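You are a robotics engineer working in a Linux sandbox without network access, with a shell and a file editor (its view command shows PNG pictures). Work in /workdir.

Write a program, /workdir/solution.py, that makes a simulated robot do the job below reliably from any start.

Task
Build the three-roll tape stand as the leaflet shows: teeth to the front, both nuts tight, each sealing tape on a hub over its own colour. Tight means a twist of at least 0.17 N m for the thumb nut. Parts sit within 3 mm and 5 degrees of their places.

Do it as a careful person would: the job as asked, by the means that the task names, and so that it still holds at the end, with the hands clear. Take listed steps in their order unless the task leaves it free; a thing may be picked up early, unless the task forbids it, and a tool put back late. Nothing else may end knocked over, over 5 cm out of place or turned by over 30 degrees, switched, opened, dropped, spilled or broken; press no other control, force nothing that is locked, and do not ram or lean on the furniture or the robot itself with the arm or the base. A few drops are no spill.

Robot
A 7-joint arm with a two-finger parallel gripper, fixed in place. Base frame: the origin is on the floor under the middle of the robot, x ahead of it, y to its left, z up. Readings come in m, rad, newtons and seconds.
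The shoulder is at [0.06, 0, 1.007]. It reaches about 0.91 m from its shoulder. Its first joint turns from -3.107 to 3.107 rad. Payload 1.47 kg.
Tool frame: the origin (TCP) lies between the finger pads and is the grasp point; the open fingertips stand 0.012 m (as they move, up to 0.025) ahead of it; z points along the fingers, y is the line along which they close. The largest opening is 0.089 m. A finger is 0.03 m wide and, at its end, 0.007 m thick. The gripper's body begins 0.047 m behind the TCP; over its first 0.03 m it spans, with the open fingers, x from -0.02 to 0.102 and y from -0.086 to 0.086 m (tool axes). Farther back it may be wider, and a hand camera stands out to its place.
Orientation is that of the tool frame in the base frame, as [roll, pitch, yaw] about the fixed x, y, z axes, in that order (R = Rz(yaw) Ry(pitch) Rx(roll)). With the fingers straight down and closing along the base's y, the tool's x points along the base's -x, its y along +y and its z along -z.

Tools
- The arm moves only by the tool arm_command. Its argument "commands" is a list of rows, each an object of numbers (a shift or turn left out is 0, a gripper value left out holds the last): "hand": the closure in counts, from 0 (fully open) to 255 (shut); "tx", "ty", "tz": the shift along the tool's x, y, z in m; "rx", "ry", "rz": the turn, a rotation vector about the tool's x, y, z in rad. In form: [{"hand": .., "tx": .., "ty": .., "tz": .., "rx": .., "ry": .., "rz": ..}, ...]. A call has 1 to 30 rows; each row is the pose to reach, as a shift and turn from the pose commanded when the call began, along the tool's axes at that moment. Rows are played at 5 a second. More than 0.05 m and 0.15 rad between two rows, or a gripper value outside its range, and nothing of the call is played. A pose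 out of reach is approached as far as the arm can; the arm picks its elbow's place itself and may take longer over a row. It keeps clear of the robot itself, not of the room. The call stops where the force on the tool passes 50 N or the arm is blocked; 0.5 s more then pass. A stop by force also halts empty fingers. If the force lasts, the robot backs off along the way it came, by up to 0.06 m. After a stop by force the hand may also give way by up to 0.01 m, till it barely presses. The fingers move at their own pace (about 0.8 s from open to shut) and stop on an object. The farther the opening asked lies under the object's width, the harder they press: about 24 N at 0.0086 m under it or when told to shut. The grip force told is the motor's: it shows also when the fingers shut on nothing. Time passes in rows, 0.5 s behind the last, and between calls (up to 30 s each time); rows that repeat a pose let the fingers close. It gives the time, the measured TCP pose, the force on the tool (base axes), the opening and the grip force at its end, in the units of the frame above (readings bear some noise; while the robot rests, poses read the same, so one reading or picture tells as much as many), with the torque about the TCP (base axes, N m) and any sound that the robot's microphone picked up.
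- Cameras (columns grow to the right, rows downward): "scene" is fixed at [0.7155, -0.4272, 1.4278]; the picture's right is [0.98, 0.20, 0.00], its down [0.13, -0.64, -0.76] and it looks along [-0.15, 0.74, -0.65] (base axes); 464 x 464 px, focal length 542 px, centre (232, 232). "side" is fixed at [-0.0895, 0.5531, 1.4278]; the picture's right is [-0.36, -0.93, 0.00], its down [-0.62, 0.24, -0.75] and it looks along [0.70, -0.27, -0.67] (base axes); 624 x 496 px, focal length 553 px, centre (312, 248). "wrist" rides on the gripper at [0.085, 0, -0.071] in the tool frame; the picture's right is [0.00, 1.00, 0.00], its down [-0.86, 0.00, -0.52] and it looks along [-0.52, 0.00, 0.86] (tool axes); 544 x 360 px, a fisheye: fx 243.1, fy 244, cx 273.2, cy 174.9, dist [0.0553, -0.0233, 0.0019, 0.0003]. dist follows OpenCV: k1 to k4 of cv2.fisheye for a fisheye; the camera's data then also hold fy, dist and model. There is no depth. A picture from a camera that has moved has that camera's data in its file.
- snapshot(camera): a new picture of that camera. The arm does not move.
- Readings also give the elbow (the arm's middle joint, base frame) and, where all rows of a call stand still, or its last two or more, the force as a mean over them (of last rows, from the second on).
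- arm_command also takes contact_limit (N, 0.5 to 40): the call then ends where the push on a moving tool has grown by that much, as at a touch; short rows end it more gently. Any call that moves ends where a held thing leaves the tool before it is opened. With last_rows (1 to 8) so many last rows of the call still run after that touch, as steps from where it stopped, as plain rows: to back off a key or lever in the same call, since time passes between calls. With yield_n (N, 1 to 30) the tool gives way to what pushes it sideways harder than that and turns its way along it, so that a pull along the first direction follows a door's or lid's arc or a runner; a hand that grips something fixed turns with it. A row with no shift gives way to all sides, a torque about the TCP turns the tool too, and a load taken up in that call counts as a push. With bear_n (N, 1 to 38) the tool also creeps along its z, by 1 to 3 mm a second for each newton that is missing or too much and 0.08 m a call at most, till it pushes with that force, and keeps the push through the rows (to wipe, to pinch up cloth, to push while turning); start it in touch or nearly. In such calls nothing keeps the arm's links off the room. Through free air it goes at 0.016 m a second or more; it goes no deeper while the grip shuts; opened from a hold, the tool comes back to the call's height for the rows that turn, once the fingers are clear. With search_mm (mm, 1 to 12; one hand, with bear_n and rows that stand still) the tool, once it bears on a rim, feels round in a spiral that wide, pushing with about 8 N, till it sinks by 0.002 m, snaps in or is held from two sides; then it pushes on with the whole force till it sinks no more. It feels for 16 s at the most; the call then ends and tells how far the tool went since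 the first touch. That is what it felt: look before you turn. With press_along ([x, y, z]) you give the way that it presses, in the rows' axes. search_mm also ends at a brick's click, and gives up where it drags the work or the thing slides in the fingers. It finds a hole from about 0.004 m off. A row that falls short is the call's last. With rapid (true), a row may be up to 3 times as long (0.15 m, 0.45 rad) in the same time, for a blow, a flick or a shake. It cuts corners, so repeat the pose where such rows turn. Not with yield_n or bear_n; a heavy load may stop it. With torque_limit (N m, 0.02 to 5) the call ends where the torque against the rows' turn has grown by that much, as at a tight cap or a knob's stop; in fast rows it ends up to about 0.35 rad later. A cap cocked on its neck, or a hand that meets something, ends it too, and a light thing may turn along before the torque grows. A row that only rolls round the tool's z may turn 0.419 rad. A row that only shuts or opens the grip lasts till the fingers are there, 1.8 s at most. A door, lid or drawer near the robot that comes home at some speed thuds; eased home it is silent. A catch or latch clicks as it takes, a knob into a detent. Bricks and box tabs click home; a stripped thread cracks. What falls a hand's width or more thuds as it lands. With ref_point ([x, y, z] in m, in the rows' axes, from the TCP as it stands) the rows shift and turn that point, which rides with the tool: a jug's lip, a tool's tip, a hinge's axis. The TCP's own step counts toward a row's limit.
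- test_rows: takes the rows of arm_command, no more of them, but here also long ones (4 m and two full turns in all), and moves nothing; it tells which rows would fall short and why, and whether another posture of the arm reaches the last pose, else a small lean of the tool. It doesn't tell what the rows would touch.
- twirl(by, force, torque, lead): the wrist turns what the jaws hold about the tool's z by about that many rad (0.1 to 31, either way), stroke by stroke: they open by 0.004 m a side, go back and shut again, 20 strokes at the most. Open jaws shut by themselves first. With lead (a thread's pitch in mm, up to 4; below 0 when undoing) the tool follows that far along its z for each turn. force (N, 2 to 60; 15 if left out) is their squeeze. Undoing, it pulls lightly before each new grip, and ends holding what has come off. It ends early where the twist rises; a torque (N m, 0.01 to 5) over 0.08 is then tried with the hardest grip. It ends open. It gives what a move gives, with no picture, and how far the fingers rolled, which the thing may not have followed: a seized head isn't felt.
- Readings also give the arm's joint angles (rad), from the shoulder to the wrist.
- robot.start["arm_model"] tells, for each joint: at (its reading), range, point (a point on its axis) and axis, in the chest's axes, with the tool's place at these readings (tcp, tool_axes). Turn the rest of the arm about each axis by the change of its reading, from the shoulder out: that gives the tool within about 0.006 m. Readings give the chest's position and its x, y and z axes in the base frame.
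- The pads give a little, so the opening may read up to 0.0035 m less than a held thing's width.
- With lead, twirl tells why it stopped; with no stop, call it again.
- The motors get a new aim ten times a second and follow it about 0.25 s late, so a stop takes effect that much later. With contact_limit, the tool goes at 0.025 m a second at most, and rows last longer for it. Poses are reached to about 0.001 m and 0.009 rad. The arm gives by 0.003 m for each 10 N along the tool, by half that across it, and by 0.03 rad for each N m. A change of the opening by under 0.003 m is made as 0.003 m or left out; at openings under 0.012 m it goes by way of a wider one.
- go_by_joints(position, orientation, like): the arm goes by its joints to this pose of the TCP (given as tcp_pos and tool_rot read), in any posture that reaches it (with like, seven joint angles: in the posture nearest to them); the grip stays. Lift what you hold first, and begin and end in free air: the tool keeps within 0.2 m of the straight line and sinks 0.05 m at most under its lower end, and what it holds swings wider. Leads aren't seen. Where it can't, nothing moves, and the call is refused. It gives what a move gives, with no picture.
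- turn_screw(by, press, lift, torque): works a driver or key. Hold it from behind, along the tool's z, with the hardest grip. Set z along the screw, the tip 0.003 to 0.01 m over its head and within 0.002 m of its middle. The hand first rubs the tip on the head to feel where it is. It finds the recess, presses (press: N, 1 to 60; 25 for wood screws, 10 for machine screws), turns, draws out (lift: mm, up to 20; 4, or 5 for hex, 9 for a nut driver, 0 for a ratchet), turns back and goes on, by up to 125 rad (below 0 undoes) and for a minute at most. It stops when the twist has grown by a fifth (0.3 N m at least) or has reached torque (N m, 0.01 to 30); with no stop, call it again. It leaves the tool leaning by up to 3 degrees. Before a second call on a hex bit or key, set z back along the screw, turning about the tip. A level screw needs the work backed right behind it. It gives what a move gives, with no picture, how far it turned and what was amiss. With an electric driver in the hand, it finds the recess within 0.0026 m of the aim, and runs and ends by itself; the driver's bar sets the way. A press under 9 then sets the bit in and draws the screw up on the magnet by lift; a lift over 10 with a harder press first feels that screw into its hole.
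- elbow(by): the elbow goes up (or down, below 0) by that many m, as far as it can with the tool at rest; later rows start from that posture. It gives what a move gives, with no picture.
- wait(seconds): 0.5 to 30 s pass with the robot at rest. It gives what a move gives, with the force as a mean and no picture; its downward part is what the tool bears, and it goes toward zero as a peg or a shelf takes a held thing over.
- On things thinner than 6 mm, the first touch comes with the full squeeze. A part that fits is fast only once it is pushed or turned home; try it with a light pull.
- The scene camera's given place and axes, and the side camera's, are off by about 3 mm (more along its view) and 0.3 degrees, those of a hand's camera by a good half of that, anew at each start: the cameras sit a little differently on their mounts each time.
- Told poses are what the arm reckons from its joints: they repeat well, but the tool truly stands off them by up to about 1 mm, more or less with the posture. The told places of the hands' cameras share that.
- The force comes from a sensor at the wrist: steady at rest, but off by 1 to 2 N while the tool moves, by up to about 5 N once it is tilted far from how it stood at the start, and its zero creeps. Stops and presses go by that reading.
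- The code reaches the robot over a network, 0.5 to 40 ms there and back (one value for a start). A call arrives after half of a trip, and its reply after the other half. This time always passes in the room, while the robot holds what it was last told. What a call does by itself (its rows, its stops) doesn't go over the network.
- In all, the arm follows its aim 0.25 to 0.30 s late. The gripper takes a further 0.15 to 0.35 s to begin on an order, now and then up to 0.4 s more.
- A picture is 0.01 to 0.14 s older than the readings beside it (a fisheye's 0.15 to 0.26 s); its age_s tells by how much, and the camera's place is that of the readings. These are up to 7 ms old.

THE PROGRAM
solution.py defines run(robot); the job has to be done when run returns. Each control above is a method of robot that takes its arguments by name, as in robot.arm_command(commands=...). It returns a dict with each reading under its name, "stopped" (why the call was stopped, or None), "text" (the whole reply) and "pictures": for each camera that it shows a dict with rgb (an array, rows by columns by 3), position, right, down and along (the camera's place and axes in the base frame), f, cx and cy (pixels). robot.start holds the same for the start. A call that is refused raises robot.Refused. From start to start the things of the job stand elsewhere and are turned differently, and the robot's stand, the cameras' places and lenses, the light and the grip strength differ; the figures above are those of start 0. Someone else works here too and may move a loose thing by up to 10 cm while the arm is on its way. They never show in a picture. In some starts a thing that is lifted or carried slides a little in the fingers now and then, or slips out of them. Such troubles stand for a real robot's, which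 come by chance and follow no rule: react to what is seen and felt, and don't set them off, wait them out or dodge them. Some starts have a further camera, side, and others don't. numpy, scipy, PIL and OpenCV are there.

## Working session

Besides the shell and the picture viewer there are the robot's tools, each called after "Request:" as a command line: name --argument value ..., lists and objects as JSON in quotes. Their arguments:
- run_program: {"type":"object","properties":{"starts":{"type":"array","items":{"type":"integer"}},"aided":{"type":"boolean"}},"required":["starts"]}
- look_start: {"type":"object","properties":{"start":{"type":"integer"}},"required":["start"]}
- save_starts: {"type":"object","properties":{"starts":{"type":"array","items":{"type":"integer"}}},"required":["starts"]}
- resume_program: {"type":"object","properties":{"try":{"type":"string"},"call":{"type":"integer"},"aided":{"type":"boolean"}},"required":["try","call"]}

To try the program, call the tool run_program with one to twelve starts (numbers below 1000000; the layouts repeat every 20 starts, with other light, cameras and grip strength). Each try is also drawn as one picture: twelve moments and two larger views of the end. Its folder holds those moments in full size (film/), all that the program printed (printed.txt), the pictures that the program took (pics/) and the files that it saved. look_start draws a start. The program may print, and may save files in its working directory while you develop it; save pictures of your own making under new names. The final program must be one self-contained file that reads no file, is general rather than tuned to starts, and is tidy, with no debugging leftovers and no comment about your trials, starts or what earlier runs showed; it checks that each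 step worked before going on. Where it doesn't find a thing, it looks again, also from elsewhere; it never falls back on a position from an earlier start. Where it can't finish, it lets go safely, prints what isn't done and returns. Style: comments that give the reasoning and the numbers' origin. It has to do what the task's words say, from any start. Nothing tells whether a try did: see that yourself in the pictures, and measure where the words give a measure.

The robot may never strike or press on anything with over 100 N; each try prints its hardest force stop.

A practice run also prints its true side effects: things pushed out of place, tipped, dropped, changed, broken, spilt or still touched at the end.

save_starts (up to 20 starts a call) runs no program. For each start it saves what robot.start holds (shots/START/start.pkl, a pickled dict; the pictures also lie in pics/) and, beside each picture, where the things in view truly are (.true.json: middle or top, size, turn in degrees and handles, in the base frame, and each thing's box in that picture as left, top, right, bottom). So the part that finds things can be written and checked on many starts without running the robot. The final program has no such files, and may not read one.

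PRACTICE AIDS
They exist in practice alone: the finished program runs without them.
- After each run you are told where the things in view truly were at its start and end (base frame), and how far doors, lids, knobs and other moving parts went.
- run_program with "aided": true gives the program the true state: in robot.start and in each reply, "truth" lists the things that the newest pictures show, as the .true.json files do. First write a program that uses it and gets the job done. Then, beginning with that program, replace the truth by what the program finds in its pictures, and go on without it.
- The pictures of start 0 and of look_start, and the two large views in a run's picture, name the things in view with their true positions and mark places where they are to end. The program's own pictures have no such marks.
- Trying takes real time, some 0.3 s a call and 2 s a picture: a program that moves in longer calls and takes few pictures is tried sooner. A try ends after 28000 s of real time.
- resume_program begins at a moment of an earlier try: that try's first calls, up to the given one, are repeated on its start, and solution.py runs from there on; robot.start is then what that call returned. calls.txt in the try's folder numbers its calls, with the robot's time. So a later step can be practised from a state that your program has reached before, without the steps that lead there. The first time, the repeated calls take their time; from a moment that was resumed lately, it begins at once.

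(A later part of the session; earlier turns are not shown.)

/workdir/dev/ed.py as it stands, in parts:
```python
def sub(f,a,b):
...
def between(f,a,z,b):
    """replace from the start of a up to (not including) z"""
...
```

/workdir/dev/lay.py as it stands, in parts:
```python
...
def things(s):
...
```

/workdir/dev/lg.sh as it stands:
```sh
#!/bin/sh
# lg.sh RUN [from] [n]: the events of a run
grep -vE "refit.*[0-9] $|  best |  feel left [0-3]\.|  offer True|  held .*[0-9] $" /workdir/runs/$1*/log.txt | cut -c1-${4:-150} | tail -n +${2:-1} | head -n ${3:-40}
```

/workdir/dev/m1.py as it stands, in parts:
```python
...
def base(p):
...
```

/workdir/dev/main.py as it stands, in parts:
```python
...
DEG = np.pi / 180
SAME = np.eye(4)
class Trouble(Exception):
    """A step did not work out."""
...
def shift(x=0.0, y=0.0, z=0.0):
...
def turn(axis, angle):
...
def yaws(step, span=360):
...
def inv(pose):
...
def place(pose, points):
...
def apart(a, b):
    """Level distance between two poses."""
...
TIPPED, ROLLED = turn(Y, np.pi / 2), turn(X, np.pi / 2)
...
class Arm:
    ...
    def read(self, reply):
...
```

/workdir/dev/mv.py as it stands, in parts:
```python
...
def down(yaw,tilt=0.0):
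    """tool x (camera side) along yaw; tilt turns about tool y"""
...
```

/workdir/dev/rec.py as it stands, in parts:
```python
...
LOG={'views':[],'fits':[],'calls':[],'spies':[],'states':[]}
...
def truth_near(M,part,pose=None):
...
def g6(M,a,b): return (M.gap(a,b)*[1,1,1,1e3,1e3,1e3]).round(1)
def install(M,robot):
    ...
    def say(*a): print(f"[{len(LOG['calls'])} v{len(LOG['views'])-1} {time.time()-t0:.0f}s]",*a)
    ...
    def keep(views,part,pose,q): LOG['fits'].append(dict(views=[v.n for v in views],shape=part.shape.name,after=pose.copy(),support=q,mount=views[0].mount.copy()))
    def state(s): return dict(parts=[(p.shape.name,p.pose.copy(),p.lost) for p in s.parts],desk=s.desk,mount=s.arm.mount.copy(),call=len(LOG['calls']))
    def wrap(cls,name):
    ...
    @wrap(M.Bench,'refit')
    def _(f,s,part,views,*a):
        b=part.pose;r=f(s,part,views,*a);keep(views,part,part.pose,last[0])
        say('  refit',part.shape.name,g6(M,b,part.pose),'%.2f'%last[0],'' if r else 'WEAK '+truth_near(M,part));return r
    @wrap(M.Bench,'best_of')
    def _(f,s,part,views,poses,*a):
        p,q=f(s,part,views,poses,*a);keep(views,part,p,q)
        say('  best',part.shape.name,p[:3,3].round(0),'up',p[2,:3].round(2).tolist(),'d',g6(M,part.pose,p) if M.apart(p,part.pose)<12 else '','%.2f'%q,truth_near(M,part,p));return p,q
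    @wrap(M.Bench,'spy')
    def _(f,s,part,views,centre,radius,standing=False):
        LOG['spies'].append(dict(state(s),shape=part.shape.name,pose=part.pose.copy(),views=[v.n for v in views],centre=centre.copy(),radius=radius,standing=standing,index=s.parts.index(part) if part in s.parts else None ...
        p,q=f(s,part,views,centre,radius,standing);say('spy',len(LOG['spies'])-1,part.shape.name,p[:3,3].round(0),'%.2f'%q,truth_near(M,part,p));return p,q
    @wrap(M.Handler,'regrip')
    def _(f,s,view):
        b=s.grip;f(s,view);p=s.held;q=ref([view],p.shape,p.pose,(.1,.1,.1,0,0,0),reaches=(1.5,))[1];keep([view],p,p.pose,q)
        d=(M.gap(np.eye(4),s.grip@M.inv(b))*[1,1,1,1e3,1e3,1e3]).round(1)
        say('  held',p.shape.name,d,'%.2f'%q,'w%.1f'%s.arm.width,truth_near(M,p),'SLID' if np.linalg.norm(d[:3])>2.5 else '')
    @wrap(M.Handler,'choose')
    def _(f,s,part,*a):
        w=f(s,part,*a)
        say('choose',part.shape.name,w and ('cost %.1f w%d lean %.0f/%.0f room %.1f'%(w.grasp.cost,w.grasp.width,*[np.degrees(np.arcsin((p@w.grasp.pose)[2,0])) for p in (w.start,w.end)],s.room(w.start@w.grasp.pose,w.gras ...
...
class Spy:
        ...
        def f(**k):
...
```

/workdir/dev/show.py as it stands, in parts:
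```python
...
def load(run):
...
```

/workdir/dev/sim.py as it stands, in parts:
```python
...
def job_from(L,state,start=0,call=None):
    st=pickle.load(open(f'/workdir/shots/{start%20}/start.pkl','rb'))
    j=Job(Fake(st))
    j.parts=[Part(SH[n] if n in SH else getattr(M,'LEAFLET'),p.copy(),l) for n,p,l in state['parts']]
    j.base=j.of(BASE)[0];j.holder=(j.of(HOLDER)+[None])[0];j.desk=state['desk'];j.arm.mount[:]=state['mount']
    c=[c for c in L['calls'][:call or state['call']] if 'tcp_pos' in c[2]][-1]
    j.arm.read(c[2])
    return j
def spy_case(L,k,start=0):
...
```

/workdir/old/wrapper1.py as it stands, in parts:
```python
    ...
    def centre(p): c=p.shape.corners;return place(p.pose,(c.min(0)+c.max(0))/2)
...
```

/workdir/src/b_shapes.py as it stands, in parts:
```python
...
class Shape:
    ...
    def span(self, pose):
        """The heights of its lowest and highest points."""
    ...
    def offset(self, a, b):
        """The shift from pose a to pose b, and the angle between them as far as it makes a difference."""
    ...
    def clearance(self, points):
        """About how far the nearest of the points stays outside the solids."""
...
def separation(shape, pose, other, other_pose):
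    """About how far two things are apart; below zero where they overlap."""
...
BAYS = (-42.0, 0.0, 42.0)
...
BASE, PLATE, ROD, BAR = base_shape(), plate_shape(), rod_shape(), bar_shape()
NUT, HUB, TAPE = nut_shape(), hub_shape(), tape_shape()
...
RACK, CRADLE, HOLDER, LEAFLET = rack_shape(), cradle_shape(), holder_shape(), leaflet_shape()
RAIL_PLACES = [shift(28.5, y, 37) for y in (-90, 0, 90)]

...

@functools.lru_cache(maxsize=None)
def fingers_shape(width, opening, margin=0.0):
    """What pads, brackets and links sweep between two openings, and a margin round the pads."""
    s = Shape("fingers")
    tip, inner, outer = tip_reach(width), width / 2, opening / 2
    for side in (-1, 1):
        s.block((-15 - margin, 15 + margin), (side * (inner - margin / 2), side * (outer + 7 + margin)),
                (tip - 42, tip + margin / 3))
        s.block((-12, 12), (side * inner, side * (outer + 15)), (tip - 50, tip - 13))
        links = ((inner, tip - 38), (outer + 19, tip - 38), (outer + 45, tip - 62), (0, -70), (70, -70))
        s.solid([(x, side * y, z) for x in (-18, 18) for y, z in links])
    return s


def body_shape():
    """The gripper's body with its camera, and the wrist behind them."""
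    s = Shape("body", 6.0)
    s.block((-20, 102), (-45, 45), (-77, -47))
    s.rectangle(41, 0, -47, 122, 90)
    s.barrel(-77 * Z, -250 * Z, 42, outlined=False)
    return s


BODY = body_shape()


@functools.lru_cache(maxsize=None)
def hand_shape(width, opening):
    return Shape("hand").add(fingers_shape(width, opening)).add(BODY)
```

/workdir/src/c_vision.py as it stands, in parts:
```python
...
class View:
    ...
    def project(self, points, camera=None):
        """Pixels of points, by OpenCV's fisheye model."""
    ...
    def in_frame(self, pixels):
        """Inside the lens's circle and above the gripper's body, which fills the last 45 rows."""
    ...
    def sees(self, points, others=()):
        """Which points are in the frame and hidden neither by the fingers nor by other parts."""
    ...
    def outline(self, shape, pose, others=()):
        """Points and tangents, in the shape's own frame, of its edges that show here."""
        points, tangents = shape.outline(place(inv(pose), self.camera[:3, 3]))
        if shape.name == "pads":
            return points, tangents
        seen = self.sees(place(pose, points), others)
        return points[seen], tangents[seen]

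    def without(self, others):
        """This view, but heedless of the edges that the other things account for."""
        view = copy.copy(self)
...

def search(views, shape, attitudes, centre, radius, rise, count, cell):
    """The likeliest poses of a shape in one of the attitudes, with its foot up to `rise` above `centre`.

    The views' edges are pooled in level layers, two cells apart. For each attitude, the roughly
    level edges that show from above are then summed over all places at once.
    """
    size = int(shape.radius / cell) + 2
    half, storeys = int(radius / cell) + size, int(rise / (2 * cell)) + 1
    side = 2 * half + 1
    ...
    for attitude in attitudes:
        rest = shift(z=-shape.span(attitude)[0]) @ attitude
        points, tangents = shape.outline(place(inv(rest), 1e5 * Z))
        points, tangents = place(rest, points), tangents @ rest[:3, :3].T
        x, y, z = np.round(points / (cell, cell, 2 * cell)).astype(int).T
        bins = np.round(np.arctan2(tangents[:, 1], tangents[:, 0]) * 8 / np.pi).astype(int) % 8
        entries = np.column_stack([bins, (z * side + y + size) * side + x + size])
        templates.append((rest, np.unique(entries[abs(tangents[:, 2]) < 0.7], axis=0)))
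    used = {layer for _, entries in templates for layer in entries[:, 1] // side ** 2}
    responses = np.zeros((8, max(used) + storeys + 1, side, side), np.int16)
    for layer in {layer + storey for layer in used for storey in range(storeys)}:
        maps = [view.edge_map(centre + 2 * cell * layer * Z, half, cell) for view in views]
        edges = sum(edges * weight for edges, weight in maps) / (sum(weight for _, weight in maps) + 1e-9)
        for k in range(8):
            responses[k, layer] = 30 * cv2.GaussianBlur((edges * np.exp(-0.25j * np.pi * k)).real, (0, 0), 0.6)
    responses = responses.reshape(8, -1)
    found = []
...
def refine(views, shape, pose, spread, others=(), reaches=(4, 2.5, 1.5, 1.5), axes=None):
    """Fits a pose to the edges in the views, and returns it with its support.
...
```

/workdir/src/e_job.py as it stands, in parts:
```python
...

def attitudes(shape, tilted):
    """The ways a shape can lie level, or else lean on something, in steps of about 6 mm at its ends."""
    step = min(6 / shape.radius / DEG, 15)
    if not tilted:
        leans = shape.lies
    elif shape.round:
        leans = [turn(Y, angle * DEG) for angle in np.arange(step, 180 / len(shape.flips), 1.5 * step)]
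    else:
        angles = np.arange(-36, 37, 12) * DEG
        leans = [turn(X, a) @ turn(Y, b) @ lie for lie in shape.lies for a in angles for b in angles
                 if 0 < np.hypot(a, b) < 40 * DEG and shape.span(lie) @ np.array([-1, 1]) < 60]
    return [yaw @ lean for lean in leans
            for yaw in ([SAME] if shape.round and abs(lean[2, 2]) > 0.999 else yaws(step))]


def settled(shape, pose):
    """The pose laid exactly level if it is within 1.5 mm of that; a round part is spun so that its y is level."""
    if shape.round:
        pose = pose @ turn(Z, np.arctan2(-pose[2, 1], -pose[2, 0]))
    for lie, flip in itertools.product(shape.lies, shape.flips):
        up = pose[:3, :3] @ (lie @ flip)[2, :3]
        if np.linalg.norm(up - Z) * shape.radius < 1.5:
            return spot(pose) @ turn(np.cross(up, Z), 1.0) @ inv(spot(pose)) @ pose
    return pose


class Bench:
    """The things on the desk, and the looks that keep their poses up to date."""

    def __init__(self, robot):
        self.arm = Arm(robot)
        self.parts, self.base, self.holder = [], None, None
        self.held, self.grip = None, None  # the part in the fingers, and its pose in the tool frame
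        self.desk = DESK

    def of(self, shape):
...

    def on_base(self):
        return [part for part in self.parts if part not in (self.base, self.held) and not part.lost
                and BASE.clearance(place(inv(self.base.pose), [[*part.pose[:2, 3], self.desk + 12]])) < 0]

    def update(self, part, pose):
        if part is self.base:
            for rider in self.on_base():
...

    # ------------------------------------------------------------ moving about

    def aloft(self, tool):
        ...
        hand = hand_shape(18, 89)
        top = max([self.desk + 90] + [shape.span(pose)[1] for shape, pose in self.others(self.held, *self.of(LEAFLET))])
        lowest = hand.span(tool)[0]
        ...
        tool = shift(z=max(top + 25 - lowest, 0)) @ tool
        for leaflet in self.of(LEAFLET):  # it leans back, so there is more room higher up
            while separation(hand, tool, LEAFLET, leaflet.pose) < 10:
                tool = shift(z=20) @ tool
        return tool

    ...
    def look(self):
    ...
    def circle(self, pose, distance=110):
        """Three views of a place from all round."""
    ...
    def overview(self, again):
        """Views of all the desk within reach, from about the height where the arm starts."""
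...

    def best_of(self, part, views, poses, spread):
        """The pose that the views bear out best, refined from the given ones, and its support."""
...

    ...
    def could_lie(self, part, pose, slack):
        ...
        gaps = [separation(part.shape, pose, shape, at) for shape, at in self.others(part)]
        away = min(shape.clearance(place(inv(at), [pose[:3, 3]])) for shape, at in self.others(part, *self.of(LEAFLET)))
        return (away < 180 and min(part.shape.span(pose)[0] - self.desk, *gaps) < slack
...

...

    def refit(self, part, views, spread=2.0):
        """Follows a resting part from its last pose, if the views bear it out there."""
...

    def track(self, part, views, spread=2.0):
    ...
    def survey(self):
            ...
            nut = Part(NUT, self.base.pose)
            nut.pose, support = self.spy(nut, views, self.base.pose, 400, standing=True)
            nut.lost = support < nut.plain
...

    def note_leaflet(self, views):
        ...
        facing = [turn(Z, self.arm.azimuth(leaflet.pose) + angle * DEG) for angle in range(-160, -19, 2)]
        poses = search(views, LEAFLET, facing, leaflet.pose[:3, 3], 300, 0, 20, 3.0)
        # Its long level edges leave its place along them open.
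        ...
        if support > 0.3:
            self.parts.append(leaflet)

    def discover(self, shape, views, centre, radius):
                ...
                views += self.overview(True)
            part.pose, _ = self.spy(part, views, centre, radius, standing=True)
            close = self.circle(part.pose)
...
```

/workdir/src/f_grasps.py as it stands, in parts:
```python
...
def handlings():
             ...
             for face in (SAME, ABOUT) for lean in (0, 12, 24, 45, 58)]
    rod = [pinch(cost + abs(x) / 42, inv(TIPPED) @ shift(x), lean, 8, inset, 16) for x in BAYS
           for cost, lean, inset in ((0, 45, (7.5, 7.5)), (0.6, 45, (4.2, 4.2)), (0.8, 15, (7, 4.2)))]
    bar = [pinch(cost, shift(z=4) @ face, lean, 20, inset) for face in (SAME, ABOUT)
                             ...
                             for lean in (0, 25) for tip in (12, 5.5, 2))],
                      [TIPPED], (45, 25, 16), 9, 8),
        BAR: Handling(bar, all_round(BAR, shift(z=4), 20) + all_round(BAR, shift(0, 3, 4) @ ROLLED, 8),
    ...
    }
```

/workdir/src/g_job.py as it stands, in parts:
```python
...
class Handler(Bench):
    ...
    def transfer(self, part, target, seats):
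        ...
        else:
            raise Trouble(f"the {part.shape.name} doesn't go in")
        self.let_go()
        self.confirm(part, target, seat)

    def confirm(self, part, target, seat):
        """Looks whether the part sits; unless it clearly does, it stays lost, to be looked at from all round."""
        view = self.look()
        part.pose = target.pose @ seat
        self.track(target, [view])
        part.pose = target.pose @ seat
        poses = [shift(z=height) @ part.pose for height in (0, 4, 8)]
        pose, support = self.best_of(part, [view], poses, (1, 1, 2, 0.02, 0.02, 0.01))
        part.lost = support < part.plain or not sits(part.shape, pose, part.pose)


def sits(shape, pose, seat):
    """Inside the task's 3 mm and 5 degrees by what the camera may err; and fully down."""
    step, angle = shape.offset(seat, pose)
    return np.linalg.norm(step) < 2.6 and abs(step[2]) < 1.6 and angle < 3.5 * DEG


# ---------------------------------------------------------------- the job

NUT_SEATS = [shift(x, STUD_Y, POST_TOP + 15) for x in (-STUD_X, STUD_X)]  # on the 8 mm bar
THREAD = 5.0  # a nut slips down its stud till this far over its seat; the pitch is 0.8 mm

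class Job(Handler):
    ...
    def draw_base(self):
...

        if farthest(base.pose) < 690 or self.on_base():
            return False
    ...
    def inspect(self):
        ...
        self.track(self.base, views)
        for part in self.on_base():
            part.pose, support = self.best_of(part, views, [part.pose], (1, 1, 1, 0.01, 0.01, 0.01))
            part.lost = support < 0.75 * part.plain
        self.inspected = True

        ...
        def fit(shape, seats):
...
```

```bash
cd /workdir/dev && python3 - <<'E'
from ed import *
sub('c_vision.py','''        seen = self.sees(place(pose, points), others)
        return points[seen], tangents[seen]
''','''        seen = self.sees(place(pose, points), others)
        columns, rows = self.project(place(pose, points[seen])).round().astype(int).T
        seen[seen] = self.heeded[rows, columns] > 0
        return points[seen], tangents[seen]
''')
between('c_vision.py','def search(views','    used = {','''@functools.lru_cache(maxsize=None)
def leans(shape):
    """The ways a shape can lean on something, so far apart that some corner's height differs by 9 mm.

    Half of the spins are enough, since the other half are lookalikes.
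    """
    kept, profiles = [], np.full((1, len(shape.corners)), np.inf)
    for tilt, spin in itertools.product(range(0, 181 // len(shape.flips), 2), [0] if shape.round else range(0, 180, 2)):
        lean = turn(Y, tilt * DEG) @ turn(Z, spin * DEG)
        heights = (shape.corners - shape.corners.mean(0)) @ lean[2, :3]
        if np.ptp(heights) < 100 and abs(profiles - heights).max(1).min() > min(9, shape.radius / 4):
            kept.append(lean)
            profiles = np.vstack([profiles, heights])
    return kept


def search(views, shape, lies, centre, radius, rise, count, cell, spins=None):
    """The likeliest poses of a shape that lies in one of the given ways, its foot up to `rise` over `centre`.

    The views' edges are pooled in level layers, two cells apart. For each lie and spin, the roughly
    level edges that show from above are then summed over all places at once.
    """
    size = int(shape.radius / cell) + 2
    half, storeys = int(radius / cell) + size, int(rise / (2 * cell)) + 1
    side = 2 * half + 1
    templates = []
    for lie in lies:
        lie = shift(z=-shape.span(lie)[0]) @ lie
        outline, directions = shape.outline(place(inv(lie), 1e5 * Z))
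        upright = shape.round and abs(lie[2, 2]) > 0.999
        for spin in spins or ([SAME] if upright else yaws(min(2.2 * cell / shape.radius / DEG, 20))):
            rest = spin @ lie
            points, tangents = place(rest, outline), directions @ rest[:3, :3].T
            x, y, z = np.round(points / (cell, cell, 2 * cell)).astype(int).T
            bins = np.round(np.arctan2(tangents[:, 1], tangents[:, 0]) * 8 / np.pi).astype(int) % 8
            entries = np.unique((((z * side + y + size) * side + x + size) * 8 + bins)[abs(tangents[:, 2]) < 0.7])
            templates.append((rest, np.column_stack([entries % 8, entries // 8])))
''')
between('e_job.py','def attitudes(shape','def settled(','')
sub('e_job.py','''        self.parts, self.base, self.holder = [], None, None''','''        self.parts, self.base, self.holder, self.leaflet = [], None, None, None''')
between('e_job.py','    def on_base(self):','    # ------------------------------------------------------------ moving about','''    def riders(self, carrier):
        """The parts that lie on the base or on a holder."""
        return [part for part in self.parts if part.shape not in STANDING and part is not self.held and not part.lost
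                and carrier.shape.clearance(place(inv(carrier.pose), [[*part.pose[:2, 3], self.desk + 2]])) < 0]

    def update(self, part, pose):
        for rider in self.riders(part) if part.shape in STANDING else ():
            rider.pose = pose @ inv(part.pose) @ rider.pose
        part.pose, part.lost = pose, False

''')
sub('e_job.py','self.others(self.held, *self.of(LEAFLET))','self.others(self.held, self.leaflet)')
sub('e_job.py','''        for leaflet in self.of(LEAFLET):  # it leans back, so there is more room higher up
            while separation(hand, tool, LEAFLET, leaflet.pose) < 10:
                tool = shift(z=20) @ tool
''','''        while self.leaflet and separation(hand, tool, LEAFLET, self.leaflet.pose) < 10:
            tool = shift(z=20) @ tool  # the leaflet leans back, so there is more room higher up
''')
between('e_job.py','    def best_of(self','    def refit(self','''    def best_of(self, part, views, poses, spread, reach=4):
        """The pose that the views bear out best, refined from the given ones, and its support."""
        others = self.others(part)
        rough = [refine(views, part.shape, pose, spread, others, (reach, 4, 2.5)) for pose in poses]
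        fine = [refine(views, part.shape, pose @ alike, spread, others, (4, 2.5, 1.5, 1.5))
                for pose, _ in sorted(rough, key=lambda fit: -fit[1])[:4] for alike in part.shape.lookalikes]
        return max(fine, key=lambda fit: fit[1])

    def spy_standing(self, part, views, centre, radius):
        """Searches the views for a thing that stands on the desk, among the edges of no known thing."""
        views = [view.without(self.others(part)) for view in views]
        poses = search(views, part.shape, [SAME], np.array([*centre[:2, 3], self.desk]), radius, 0, 8, 2.5)
        return self.best_of(part, views, poses, (4, 4, 1, 0, 0, 0.05))

    def spy(self, part, views, centre, radius, leaning):
        """Like spy_standing, but a part may lie on anything up to the plates' tops, level or `leaning`."""
        if part.shape in STANDING:
            return self.spy_standing(part, views, centre, radius)
        shape, views = part.shape, [view.without(self.others(part)) for view in views]
        best = part.pose, 0.0
        for lies, cell in [(shape.lies, 3.0), (leans(shape), min(4.0, shape.radius / 6))][:1 + leaning]:
            poses = search(views, shape, lies, np.array([*centre[:2, 3], self.desk]), radius, 70, 60, cell)
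            # One view alone can't tell a part from a chance likeness nearer or farther along its rays.
            poses = [pose for pose in poses if sum(view.in_frame(view.project(pose[:3, 3])) for view in views) > 1
                     and self.could_lie(part, pose, 9)]
            if poses:
                pose, support = self.best_of(part, views, poses[:25], (4, 4, 4, 0.1, 0.1, 0.1), 7)
                if support > best[1] and self.could_lie(part, pose, 4):
                    best = settled(shape, pose), support
            if best[1] > 0.6:
                break
        return best

    def fits_in(self, part, pose, margin, *but):
        """Whether the part would keep this margin from the desk and from other things."""
        return part.shape.span(pose)[0] - self.desk > min(margin, -1) and all(
            separation(part.shape, pose, shape, at) > margin for shape, at in self.others(part, *but))

    def could_lie(self, part, pose, slack):
        """Whether the pose is near the kit, neither inside a thing nor afloat, and not a known decoy."""
        hollow = [self.base, *self.of(RACK), *self.of({HUB: TAPE, TAPE: HUB}.get(part.shape))]  # modelled as solid
        gaps = [separation(part.shape, pose, shape, at) for shape, at in self.others(part)]
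        away = min(shape.clearance(place(inv(at), [pose[:3, 3]])) for shape, at in self.others(part, self.leaflet))
        # It may rest on another part that is lost too.
        borne = any(other.lost for other in self.parts if other is not part)
        return (away < 180 and (borne or min(part.shape.span(pose)[0] - self.desk, *gaps) < slack)
                and self.fits_in(part, pose, -slack, *hollow)
                and all(apart(pose, decoy) > 8 for decoy in part.decoys))

    def stays(self, part, views):
        """Whether the views show the part at its pose, and no worse than at any pose a little off."""
        others, shape = self.others(part), part.shape
        _, support = refine(views, shape, part.pose, (0.5, 0.5, 0.5, 0, 0, 0.004), others, (2.5, 1.5, 1.5))
        spread = (2, 2, 1, 0, 0, 0.02) if shape in STANDING else (2, 2, 2, 0.04, 0.04, 0.04)
        fits = [refine(views, shape, shift(z=height) @ part.pose, spread, others, (6, 4, 2.5, 1.5))
                for height in (0, 4, 8)]
        pose, best = max(fits, key=lambda fit: fit[1])
        part.lost = best < part.plain or (support < 0.85 * best and not sits(shape, pose, part.pose))
        return not part.lost

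    def review(self, views, centre):
        """Checks the things round a place, since one that fell or was moved may have taken others with it."""
        near = [part for part in self.parts if not part.lost and part is not self.leaflet and part is not self.held
                and apart(part.pose, centre) < 50 + part.shape.radius]
        for part in sorted(near, key=lambda part: part.shape not in STANDING):
            if part.shape not in STANDING:
                self.stays(part, views)
            elif not self.refit(part, views, 3):
                pose, support = self.spy_standing(part, views, part.pose, 120)
                if support > part.plain:
                    self.update(part, pose)

    def find(self, part):
        """Searches round where the part was last, then all over the desk; only a close look counts.

        A weak find is taken only after the search elsewhere has brought nothing better.
        """
        last, decoys = part.pose, part.decoys
        guess, finds = last, []
        for attempt in range(6):
            views = self.circle(guess)
            self.review(views, guess)
            if attempt == 0 and not decoys and self.stays(part, views):
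                return views
            pose, support = self.spy(part, views, guess, 100, leaning=True)
            if apart(pose, guess) < 70 or support < 0.3:
                finds.append((support + 0.15 * (support > 0.2 and apart(pose, last) < 3), support, pose, views))
                merit, support, best, views = max(finds, key=lambda find: find[0])
                if merit > max(0.42 - 0.05 * attempt, 0.3):
                    part.plain, part.decoys = min(0.33, 0.6 * support), decoys  # it may show but faintly in this light
                    self.update(part, best)
                    return views
                part.decoys = part.decoys + [pose]
                pose, _ = self.spy(part, self.overview(len(finds) % 2 == 0), last, 300, leaning=len(finds) > 1)
            guess = pose
        part.decoys = []
        raise Trouble(f"the {part.shape.name} is nowhere to be seen")

''')
sub('e_job.py','self.spy(nut, views, self.base.pose, 400, standing=True)','self.spy_standing(nut, views, self.base.pose, 400)')
sub('e_job.py','self.spy(part, views, centre, radius, standing=True)','self.spy_standing(part, views, centre, radius)')
sub('e_job.py','search(views, LEAFLET, facing, leaflet.pose[:3, 3], 300, 0, 20, 3.0)','search(views, LEAFLET, [SAME], leaflet.pose[:3, 3], 300, 0, 20, 3.0, facing)')
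sub('e_job.py','''            self.parts.append(leaflet)
''','''            self.leaflet = leaflet
            self.parts.append(leaflet)
''')
sub('e_job.py','class Bench:','''def sits(shape, pose, seat):
    """Inside the task's 3 mm and 5 degrees by what the camera may err; and fully down."""
    step, angle = shape.offset(seat, pose)
    return np.linalg.norm(step) < 2.6 and abs(step[2]) < 2 and angle < 3.5 * DEG


class Bench:''')
sub('b_shapes.py','RAIL_PLACES = [','STANDING = (BASE, RACK, CRADLE, HOLDER, LEAFLET)  # these are never tipped over\nRAIL_PLACES = [')
between('g_job.py','    def confirm(self','# ---------------------------------------------------------------- the job','''    def confirm(self, part, target, seat):
        """Looks whether the part sits; unless it clearly does, it stays lost, to be looked at from all round."""
        view = self.look()
        part.pose = target.pose @ seat
        self.track(target, [view])
        part.pose = target.pose @ seat
        self.stays(part, [view])


''')
sub('g_job.py','self.others(part, *self.of(LEAFLET))','self.others(part, self.leaflet)')
sub('g_job.py','or self.on_base():','or self.riders(base):')
between('g_job.py','        for part in self.on_base():','        self.inspected = True','''        for part in self.riders(self.base):
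            self.stays(part, views)
''')
sub('g_job.py','THREAD = 5.0','THREAD = 5.3')
sub('g_job.py','''        else:
            raise Trouble(f"the {part.shape.name} doesn't go in")''','''        else:
            for twin in self.of(part.shape):  # one of them may be in the seat already
                twin.lost = twin is not part and twin not in self.riders(self.base)
            raise Trouble(f"the {part.shape.name} doesn't go in")''')
sub('f_grasps.py','''inset, 16) for x in BAYS
           for cost, lean, inset in ((0, 45, (7.5, 7.5)), (0.6, 45, (4.2, 4.2)), (0.8, 15, (7, 4.2)))]''','''inset, 12) for x in BAYS
           for cost, lean, inset in ((0, 45, (7.5, 7.5)), (1.2, 45, (4.2, 4.2)), (1.4, 15, (7, 4.2)))]''')
sub('f_grasps.py','[TIPPED], (45, 25, 16), 9, 8)','[TIPPED], (45, 28, 19), 12.5, 8)')
E
python3 - <<'E'
s=open('/workdir/dev/rec.py').read()
a=s.index("    @wrap(M.Bench,'spy')");b=s.index("    @wrap(M.Handler,'regrip')")
s=s[:a]+'''    for nm in ('spy','spy_standing'):
      @wrap(M.Bench,nm)
      def _(f,s,part,views,centre,radius,**k):
        LOG['spies'].append(dict(state(s),shape=part.shape.name,pose=part.pose.copy(),views=[v.n for v in views],centre=centre.copy(),radius=radius,k=k,index=s.parts.index(part) if part in s.parts else None));n=len(LOG['spies'])-1
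        p,q=f(s,part,views,centre,radius,**k);LOG['spies'][n]['found']=(p,q);say('spy',n,'r',radius,part.shape.name,p[:3,3].round(0),'up',p[2,:3].round(2).tolist(),'%.2f'%q,truth_near(M,part,p));return p,q
    @wrap(M.Bench,'stays')
    def _(f,s,part,views):
        Q=[];M.refine=lambda *a,**k:(Q.append(ref(*a,**k)),Q[-1])[1]
        try: r=f(s,part,views)
        finally: M.refine=refine
        p,q=max(Q[1:],key=lambda t:t[1]);keep(views,part,part.pose,Q[0][1])
        say('  stays' if r else '  GONE',part.shape.name,len(views),'%.2f/%.2f'%(Q[0][1],q),g6(M,part.pose,p).round().astype(int),truth_near(M,part));return r
'''+s[b:]
open('/workdir/dev/rec.py','w').write(s)
E
sed -i 's/j.base=j.of(BASE)\[0\];/j.base=j.of(BASE)[0];j.leaflet=(j.of(LEAFLET)+[None])[0];/' sim.py
sed -i 's/|  best |/|  best |  stays |/' lg.sh
sh build.sh; cat > t9.py <<'E'
from sim import *
import time
def terr(L,c,part,pose):
    T=[t for k in [k for k in L['calls'] if k[0]=='snapshot'][c['views'][0]:c['views'][-1]+1] for t in k[2]['truth'] if t['name']==part.shape.name]
    cc=part.shape.corners;cc=place(pose,(cc.min(0)+cc.max(0))/2)
    if not T: return ''
    t=min(T,key=lambda t:np.linalg.norm(np.array(t['centre'])*1000-cc));return (cc-np.array(t['centre'])*1000).round(),t['tilt']
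print([(s.name,len(leans(s))) for s in (PLATE,ROD,BAR,NUT,HUB,TAPE)])
for run,k in (('020_start33',8),('020_start24',6),('020_start28',7),('020_start28',12),('020_start28',15)):
    L=load(run);j,part,V,c=spy_case(L,k);t=time.time()
    j.review(V,c['centre']);print(run,k,'lost',[p.shape.name for p in j.parts if p.lost],'%.0fs'%(time.time()-t))
    for p in [part]+[p for p in j.parts if p.lost and p is not part]:
        t=time.time();st=j.stays(p,V);pose,q=j.spy(p,V,c['centre'],100,True);print('  ',p.shape.name,st,pose[:3,3].round(),pose[2,:3],'%.2f'%q,terr(L,c,p,pose),'%.0fs'%(time.time()-t))
        j.update(p,pose)
E
python3 t9.py
```

```text
[('cheek plate', 94), ('guide rod', 4), ('tear bar', 85), ('thumb nut', 12), ('roll hub', 12), ('sealing tape', 5)]
020_start33 8 lost ['thumb nut'] 2s
   thumb nut True [590. 214. 808.] [-0.  0.  1.] 0.63 (array([ 1.,  0., -0.]), 0) 2s
020_start24 6 lost ['cheek plate', 'cheek plate'] 0s
   cheek plate False [420. 616. 737.] [-0.54  0.    0.84] 0.59 (array([ 1., -1., -2.]), 36) 9s
   cheek plate False [387. 642. 742.] [0.87 0.   0.5 ] 0.49 (array([-1., -0., -1.]), 60) 9s
020_start28 7 lost ['guide rod'] 1s
   guide rod False [496. 276. 751.] [-0.98 -0.    0.18] 0.48 (array([ 1.,  1., -1.]), 15) 5s
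020_start28 12 lost ['guide rod'] 1s
   guide rod True [642. 260. 781.] [-1. -0.  0.] 0.44 (array([ 1.,  1., -1.]), 9) 4s
020_start28 15 lost ['tear bar'] 1s
   tear bar True [669. 270. 788.] [-0.   -0.13  0.99] 0.47 (array([ 1.,  1., -0.]), 0) 11s
```

```bash
cd /workdir && ls -la . src dev && wc -l src/*.py dev/main.py && cat solution.py && cat dev/rec.py
```

```text
.:
total 44
drwxr-xr-x 10 agent agent 4096 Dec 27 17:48 .
drwxr-xr-x 22 root  root  4096 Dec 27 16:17 ..
drwxr-xr-x  3 agent agent 4096 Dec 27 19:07 dev
drwxr-xr-x  4 agent agent 4096 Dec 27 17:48 old
drwxr-xr-x  2 agent agent 4096 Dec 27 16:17 pics
drwxr-xr-x 46 agent agent 4096 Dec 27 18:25 runs
drwxr-xr-x 22 agent agent 4096 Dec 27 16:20 shots
-rw-r--r--  1 agent agent   98 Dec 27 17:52 solution.py
drwxr-xr-x  2 agent agent 4096 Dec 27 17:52 src
drwxr-xr-x  3 agent agent 4096 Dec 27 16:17 start0
drwxr-xr-x  2 agent agent 4096 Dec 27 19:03 v

dev:
total 208
drwxr-xr-x  3 agent agent  4096 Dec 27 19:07 .
drwxr-xr-x 10 agent agent  4096 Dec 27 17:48 ..
drwxr-xr-x  2 agent agent  4096 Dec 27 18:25 __pycache__
-rwxr-xr-x  1 agent agent    58 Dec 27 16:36 build.sh
-rw-r--r--  1 agent agent   792 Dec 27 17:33 calls.py
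-rw-r--r--  1 agent agent  1600 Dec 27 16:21 cam.py
-rw-r--r--  1 agent agent   893 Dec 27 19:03 crop.py
-rw-r--r--  1 agent agent   377 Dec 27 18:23 ed.py
-rw-r--r--  1 agent agent   820 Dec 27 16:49 lay.py
-rwxr-xr-x  1 agent agent   231 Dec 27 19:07 lg.sh
-rw-r--r--  1 agent agent  1601 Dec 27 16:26 m1.py
-rw-r--r--  1 agent agent   823 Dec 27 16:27 m2.py
-rw-r--r--  1 agent agent  3880 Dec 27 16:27 m3.py
-rw-r--r--  1 agent agent 79723 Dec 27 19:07 main.py
-rw-r--r--  1 agent agent  4747 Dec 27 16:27 meas.py
-rw-r--r--  1 agent agent   564 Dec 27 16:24 mont.py
-rw-r--r--  1 agent agent  1905 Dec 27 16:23 mv.py
-rw-r--r--  1 agent agent   710 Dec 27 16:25 ortho.py
-rw-r--r--  1 agent agent  6510 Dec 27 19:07 rec.py
-rw-r--r--  1 agent agent  1718 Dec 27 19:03 show.py
-rw-r--r--  1 agent agent   926 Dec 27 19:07 sim.py
-rw-r--r--  1 agent agent  1374 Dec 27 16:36 t1.py
-rw-r--r--  1 agent agent   763 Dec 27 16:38 t2.py
-rw-r--r--  1 agent agent   509 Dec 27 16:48 t3.py
-rw-r--r--  1 agent agent   280 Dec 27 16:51 t4.py
-rw-r--r--  1 agent agent  2226 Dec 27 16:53 t5.py
-rw-r--r--  1 agent agent   518 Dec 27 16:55 t6.py
-rw-r--r--  1 agent agent   837 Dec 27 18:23 t7.py
-rw-r--r--  1 agent agent  1325 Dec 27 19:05 t8.py
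-rw-r--r--  1 agent agent  1048 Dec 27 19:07 t9.py
-rw-r--r--  1 agent agent    98 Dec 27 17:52 wrap.py

src:
total 104
drwxr-xr-x  2 agent agent  4096 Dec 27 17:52 .
drwxr-xr-x 10 agent agent  4096 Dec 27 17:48 ..
-rw-r--r--  1 agent agent  2405 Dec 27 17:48 a_head.py
-rw-r--r--  1 agent agent 14077 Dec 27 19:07 b_shapes.py
-rw-r--r--  1 agent agent 14566 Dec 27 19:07 c_vision.py
-rw-r--r--  1 agent agent  8436 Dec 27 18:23 d_arm.py
-rw-r--r--  1 agent agent 14961 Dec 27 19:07 e_job.py
-rw-r--r--  1 agent agent  4245 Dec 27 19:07 f_grasps.py
-rw-r--r--  1 agent agent 21033 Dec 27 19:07 g_job.py
    93 src/a_head.py
   333 src/b_shapes.py
   269 src/c_vision.py
   171 src/d_arm.py
   280 src/e_job.py
    65 src/f_grasps.py
   443 src/g_job.py
  1654 dev/main.py
  3308 total
import sys
sys.path.insert(0,'/workdir/dev')
import rec,main
def run(robot): rec.main(main,robot)
"""Development recorder: keeps every view, fit and call of a run, and logs the job's decisions."""
import sys,pickle,json,time,contextlib,traceback
import numpy as np
LOG={'views':[],'fits':[],'calls':[],'spies':[],'states':[]}
NAMES={'base':'tape stand base','tape on its hub':'sealing tape'}
def truth_near(M,part,pose=None):
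    c=part.shape.corners;c=M.place(part.pose if pose is None else pose,(c.min(0)+c.max(0))/2)
    L=[t for d in [k[2] for k in LOG['calls'] if k[0]=='snapshot'][-1:] for t in d.get('truth',[]) if t['name']==NAMES.get(part.shape.name,part.shape.name)]
    if not L: return ''
    t=min(L,key=lambda t:np.linalg.norm(np.array(t['centre'])*1000-c))
    return f"err {(c-np.array(t['centre'])*1000).round(0)} tilt {t['tilt']}"
def g6(M,a,b): return (M.gap(a,b)*[1,1,1,1e3,1e3,1e3]).round(1)
def install(M,robot):
    np.set_printoptions(precision=1,suppress=True,linewidth=200)
    t0=time.time()
    def say(*a): print(f"[{len(LOG['calls'])} v{len(LOG['views'])-1} {time.time()-t0:.0f}s]",*a)
    init=M.View.__init__
    def vinit(s,picture,tool,width,mount):
        init(s,picture,tool,width,mount); s.n=len(LOG['views'])
        LOG['views'].append(dict(picture=picture,tool=tool.copy(),width=width,mount=mount.copy()))
    M.View.__init__=vinit
    ref=M.refine;last=[0]
    def refine(views,shape,pose,*a,**k):
        p,q=ref(views,shape,pose,*a,**k);last[0]=q
        return p,q
    M.refine=refine
    def keep(views,part,pose,q): LOG['fits'].append(dict(views=[v.n for v in views],shape=part.shape.name,after=pose.copy(),support=q,mount=views[0].mount.copy()))
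    def state(s): return dict(parts=[(p.shape.name,p.pose.copy(),p.lost) for p in s.parts],desk=s.desk,mount=s.arm.mount.copy(),call=len(LOG['calls']))
    def wrap(cls,name):
        f=getattr(cls,name)
        def deco(g): setattr(cls,name,lambda s,*a,**k:g(f,s,*a,**k))
        return deco
    @wrap(M.Bench,'refit')
    def _(f,s,part,views,*a):
        b=part.pose;r=f(s,part,views,*a);keep(views,part,part.pose,last[0])
        say('  refit',part.shape.name,g6(M,b,part.pose),'%.2f'%last[0],'' if r else 'WEAK '+truth_near(M,part));return r
    @wrap(M.Bench,'best_of')
    def _(f,s,part,views,poses,*a):
        p,q=f(s,part,views,poses,*a);keep(views,part,p,q)
        say('  best',part.shape.name,p[:3,3].round(0),'up',p[2,:3].round(2).tolist(),'d',g6(M,part.pose,p) if M.apart(p,part.pose)<12 else '','%.2f'%q,truth_near(M,part,p));return p,q
    for nm in ('spy','spy_standing'):
      @wrap(M.Bench,nm)
      def _(f,s,part,views,centre,radius,**k):
        LOG['spies'].append(dict(state(s),shape=part.shape.name,pose=part.pose.copy(),views=[v.n for v in views],centre=centre.copy(),radius=radius,k=k,index=s.parts.index(part) if part in s.parts else None));n=len(LOG['spies'])-1
        p,q=f(s,part,views,centre,radius,**k);LOG['spies'][n]['found']=(p,q);say('spy',n,'r',radius,part.shape.name,p[:3,3].round(0),'up',p[2,:3].round(2).tolist(),'%.2f'%q,truth_near(M,part,p));return p,q
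    @wrap(M.Bench,'stays')
    def _(f,s,part,views):
        Q=[];M.refine=lambda *a,**k:(Q.append(ref(*a,**k)),Q[-1])[1]
        try: r=f(s,part,views)
        finally: M.refine=refine
        p,q=max(Q[1:],key=lambda t:t[1]);keep(views,part,part.pose,Q[0][1])
        say('  stays' if r else '  GONE',part.shape.name,len(views),'%.2f/%.2f'%(Q[0][1],q),g6(M,part.pose,p).round().astype(int),truth_near(M,part));return r
    @wrap(M.Handler,'regrip')
    def _(f,s,view):
        b=s.grip;f(s,view);p=s.held;q=ref([view],p.shape,p.pose,(.1,.1,.1,0,0,0),reaches=(1.5,))[1];keep([view],p,p.pose,q)
        d=(M.gap(np.eye(4),s.grip@M.inv(b))*[1,1,1,1e3,1e3,1e3]).round(1)
        say('  held',p.shape.name,d,'%.2f'%q,'w%.1f'%s.arm.width,truth_near(M,p),'SLID' if np.linalg.norm(d[:3])>2.5 else '')
    @wrap(M.Handler,'choose')
    def _(f,s,part,*a):
        w=f(s,part,*a)
        say('choose',part.shape.name,w and ('cost %.1f w%d lean %.0f/%.0f room %.1f'%(w.grasp.cost,w.grasp.width,*[np.degrees(np.arcsin((p@w.grasp.pose)[2,0])) for p in (w.start,w.end)],s.room(w.start@w.grasp.pose,w.grasp,part)),w.end[:3,3].round().tolist(),w.end[2,:3].round(1).tolist()));return w
    @wrap(M.Arm,'feel')
    def _(f,s,*a):
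        n=len(LOG['calls']);r=f(s,*a);say('  feel left %.1f'%r,'calls',len(LOG['calls'])-n,s.force);return r
    @wrap(M.Handler,'offer')
    def _(f,s,target,seat):
        r=f(s,target,seat);say('  offer',r,s.held and g6(M,target.pose@seat,s.arm.pose@s.grip));return r
    @wrap(M.Job,'advance')
    def _(f,s):
        LOG['states'].append(state(s));say('ADVANCE',[n for n,_ in s.missing()][:1],[p.shape.name for p in s.parts if p.lost]);return f(s)
    @wrap(M.Job,'tighten')
    def _(f,s,nut,seat):
        n=len(LOG['calls']);f(s,nut,seat)
        say('  tight',nut.tight,[(c[2]['fingers rolled'],c[2]['stopped']) for c in LOG['calls'][n:] if c[0]=='twirl'],[c[2]['wrist_torque'][2] for c in LOG['calls'][n:] if c[0]=='arm_command' and c[1]['commands'][-1]['rz']==.075])
    return say
class Spy:
    def __init__(s,r): s.r=r; s.start=r.start; s.Refused=r.Refused
    def __getattr__(s,n):
        def f(**k):
            try: d=getattr(s.r,n)(**k)
            except s.r.Refused as e:
                LOG['calls'].append((n,k,{'refused':str(e)},len(LOG['views'])));print('REFUSED',n,e,k if n!='arm_command' else '');raise
            LOG['calls'].append((n,k,{a:b for a,b in d.items() if a not in('pictures','text')},len(LOG['views'])))
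            for a in set(d)-KNOWN:
                if not a.startswith(('stopped in','stops so')): print('NEWKEY',len(LOG['calls']),n,a,d[a])
            if d.get('stopped') and 'contact_limit' not in k and n!='twirl': print('   STOP',len(LOG['calls']),n,d['stopped'][:90])
            return d
        return f
KNOWN={'taken','stopped','text','t','tcp_pos','tool_rot','ft_force','wrist_torque','width','grasp_force','joint angles','elbow','chest position','chest axes','pictures','truth','mean force','fingers rolled','strokes',"joints allow a turn about the tool's z of",'the tool went since the first touch'}
def main(M,robot,hook=None):
    out=open('log.txt','w',buffering=1)
    try:
        with contextlib.redirect_stdout(out):
            say=install(M,robot)
            if hook: hook(M,say)
            M.run(Spy(robot))
    except Exception as e:
        traceback.print_exc(file=out);print('FAILED',repr(e))
    finally:
        pickle.dump(LOG,open('log.pkl','wb'));out.close()
        print(open('log.txt').read().splitlines()[-1][:200])
```

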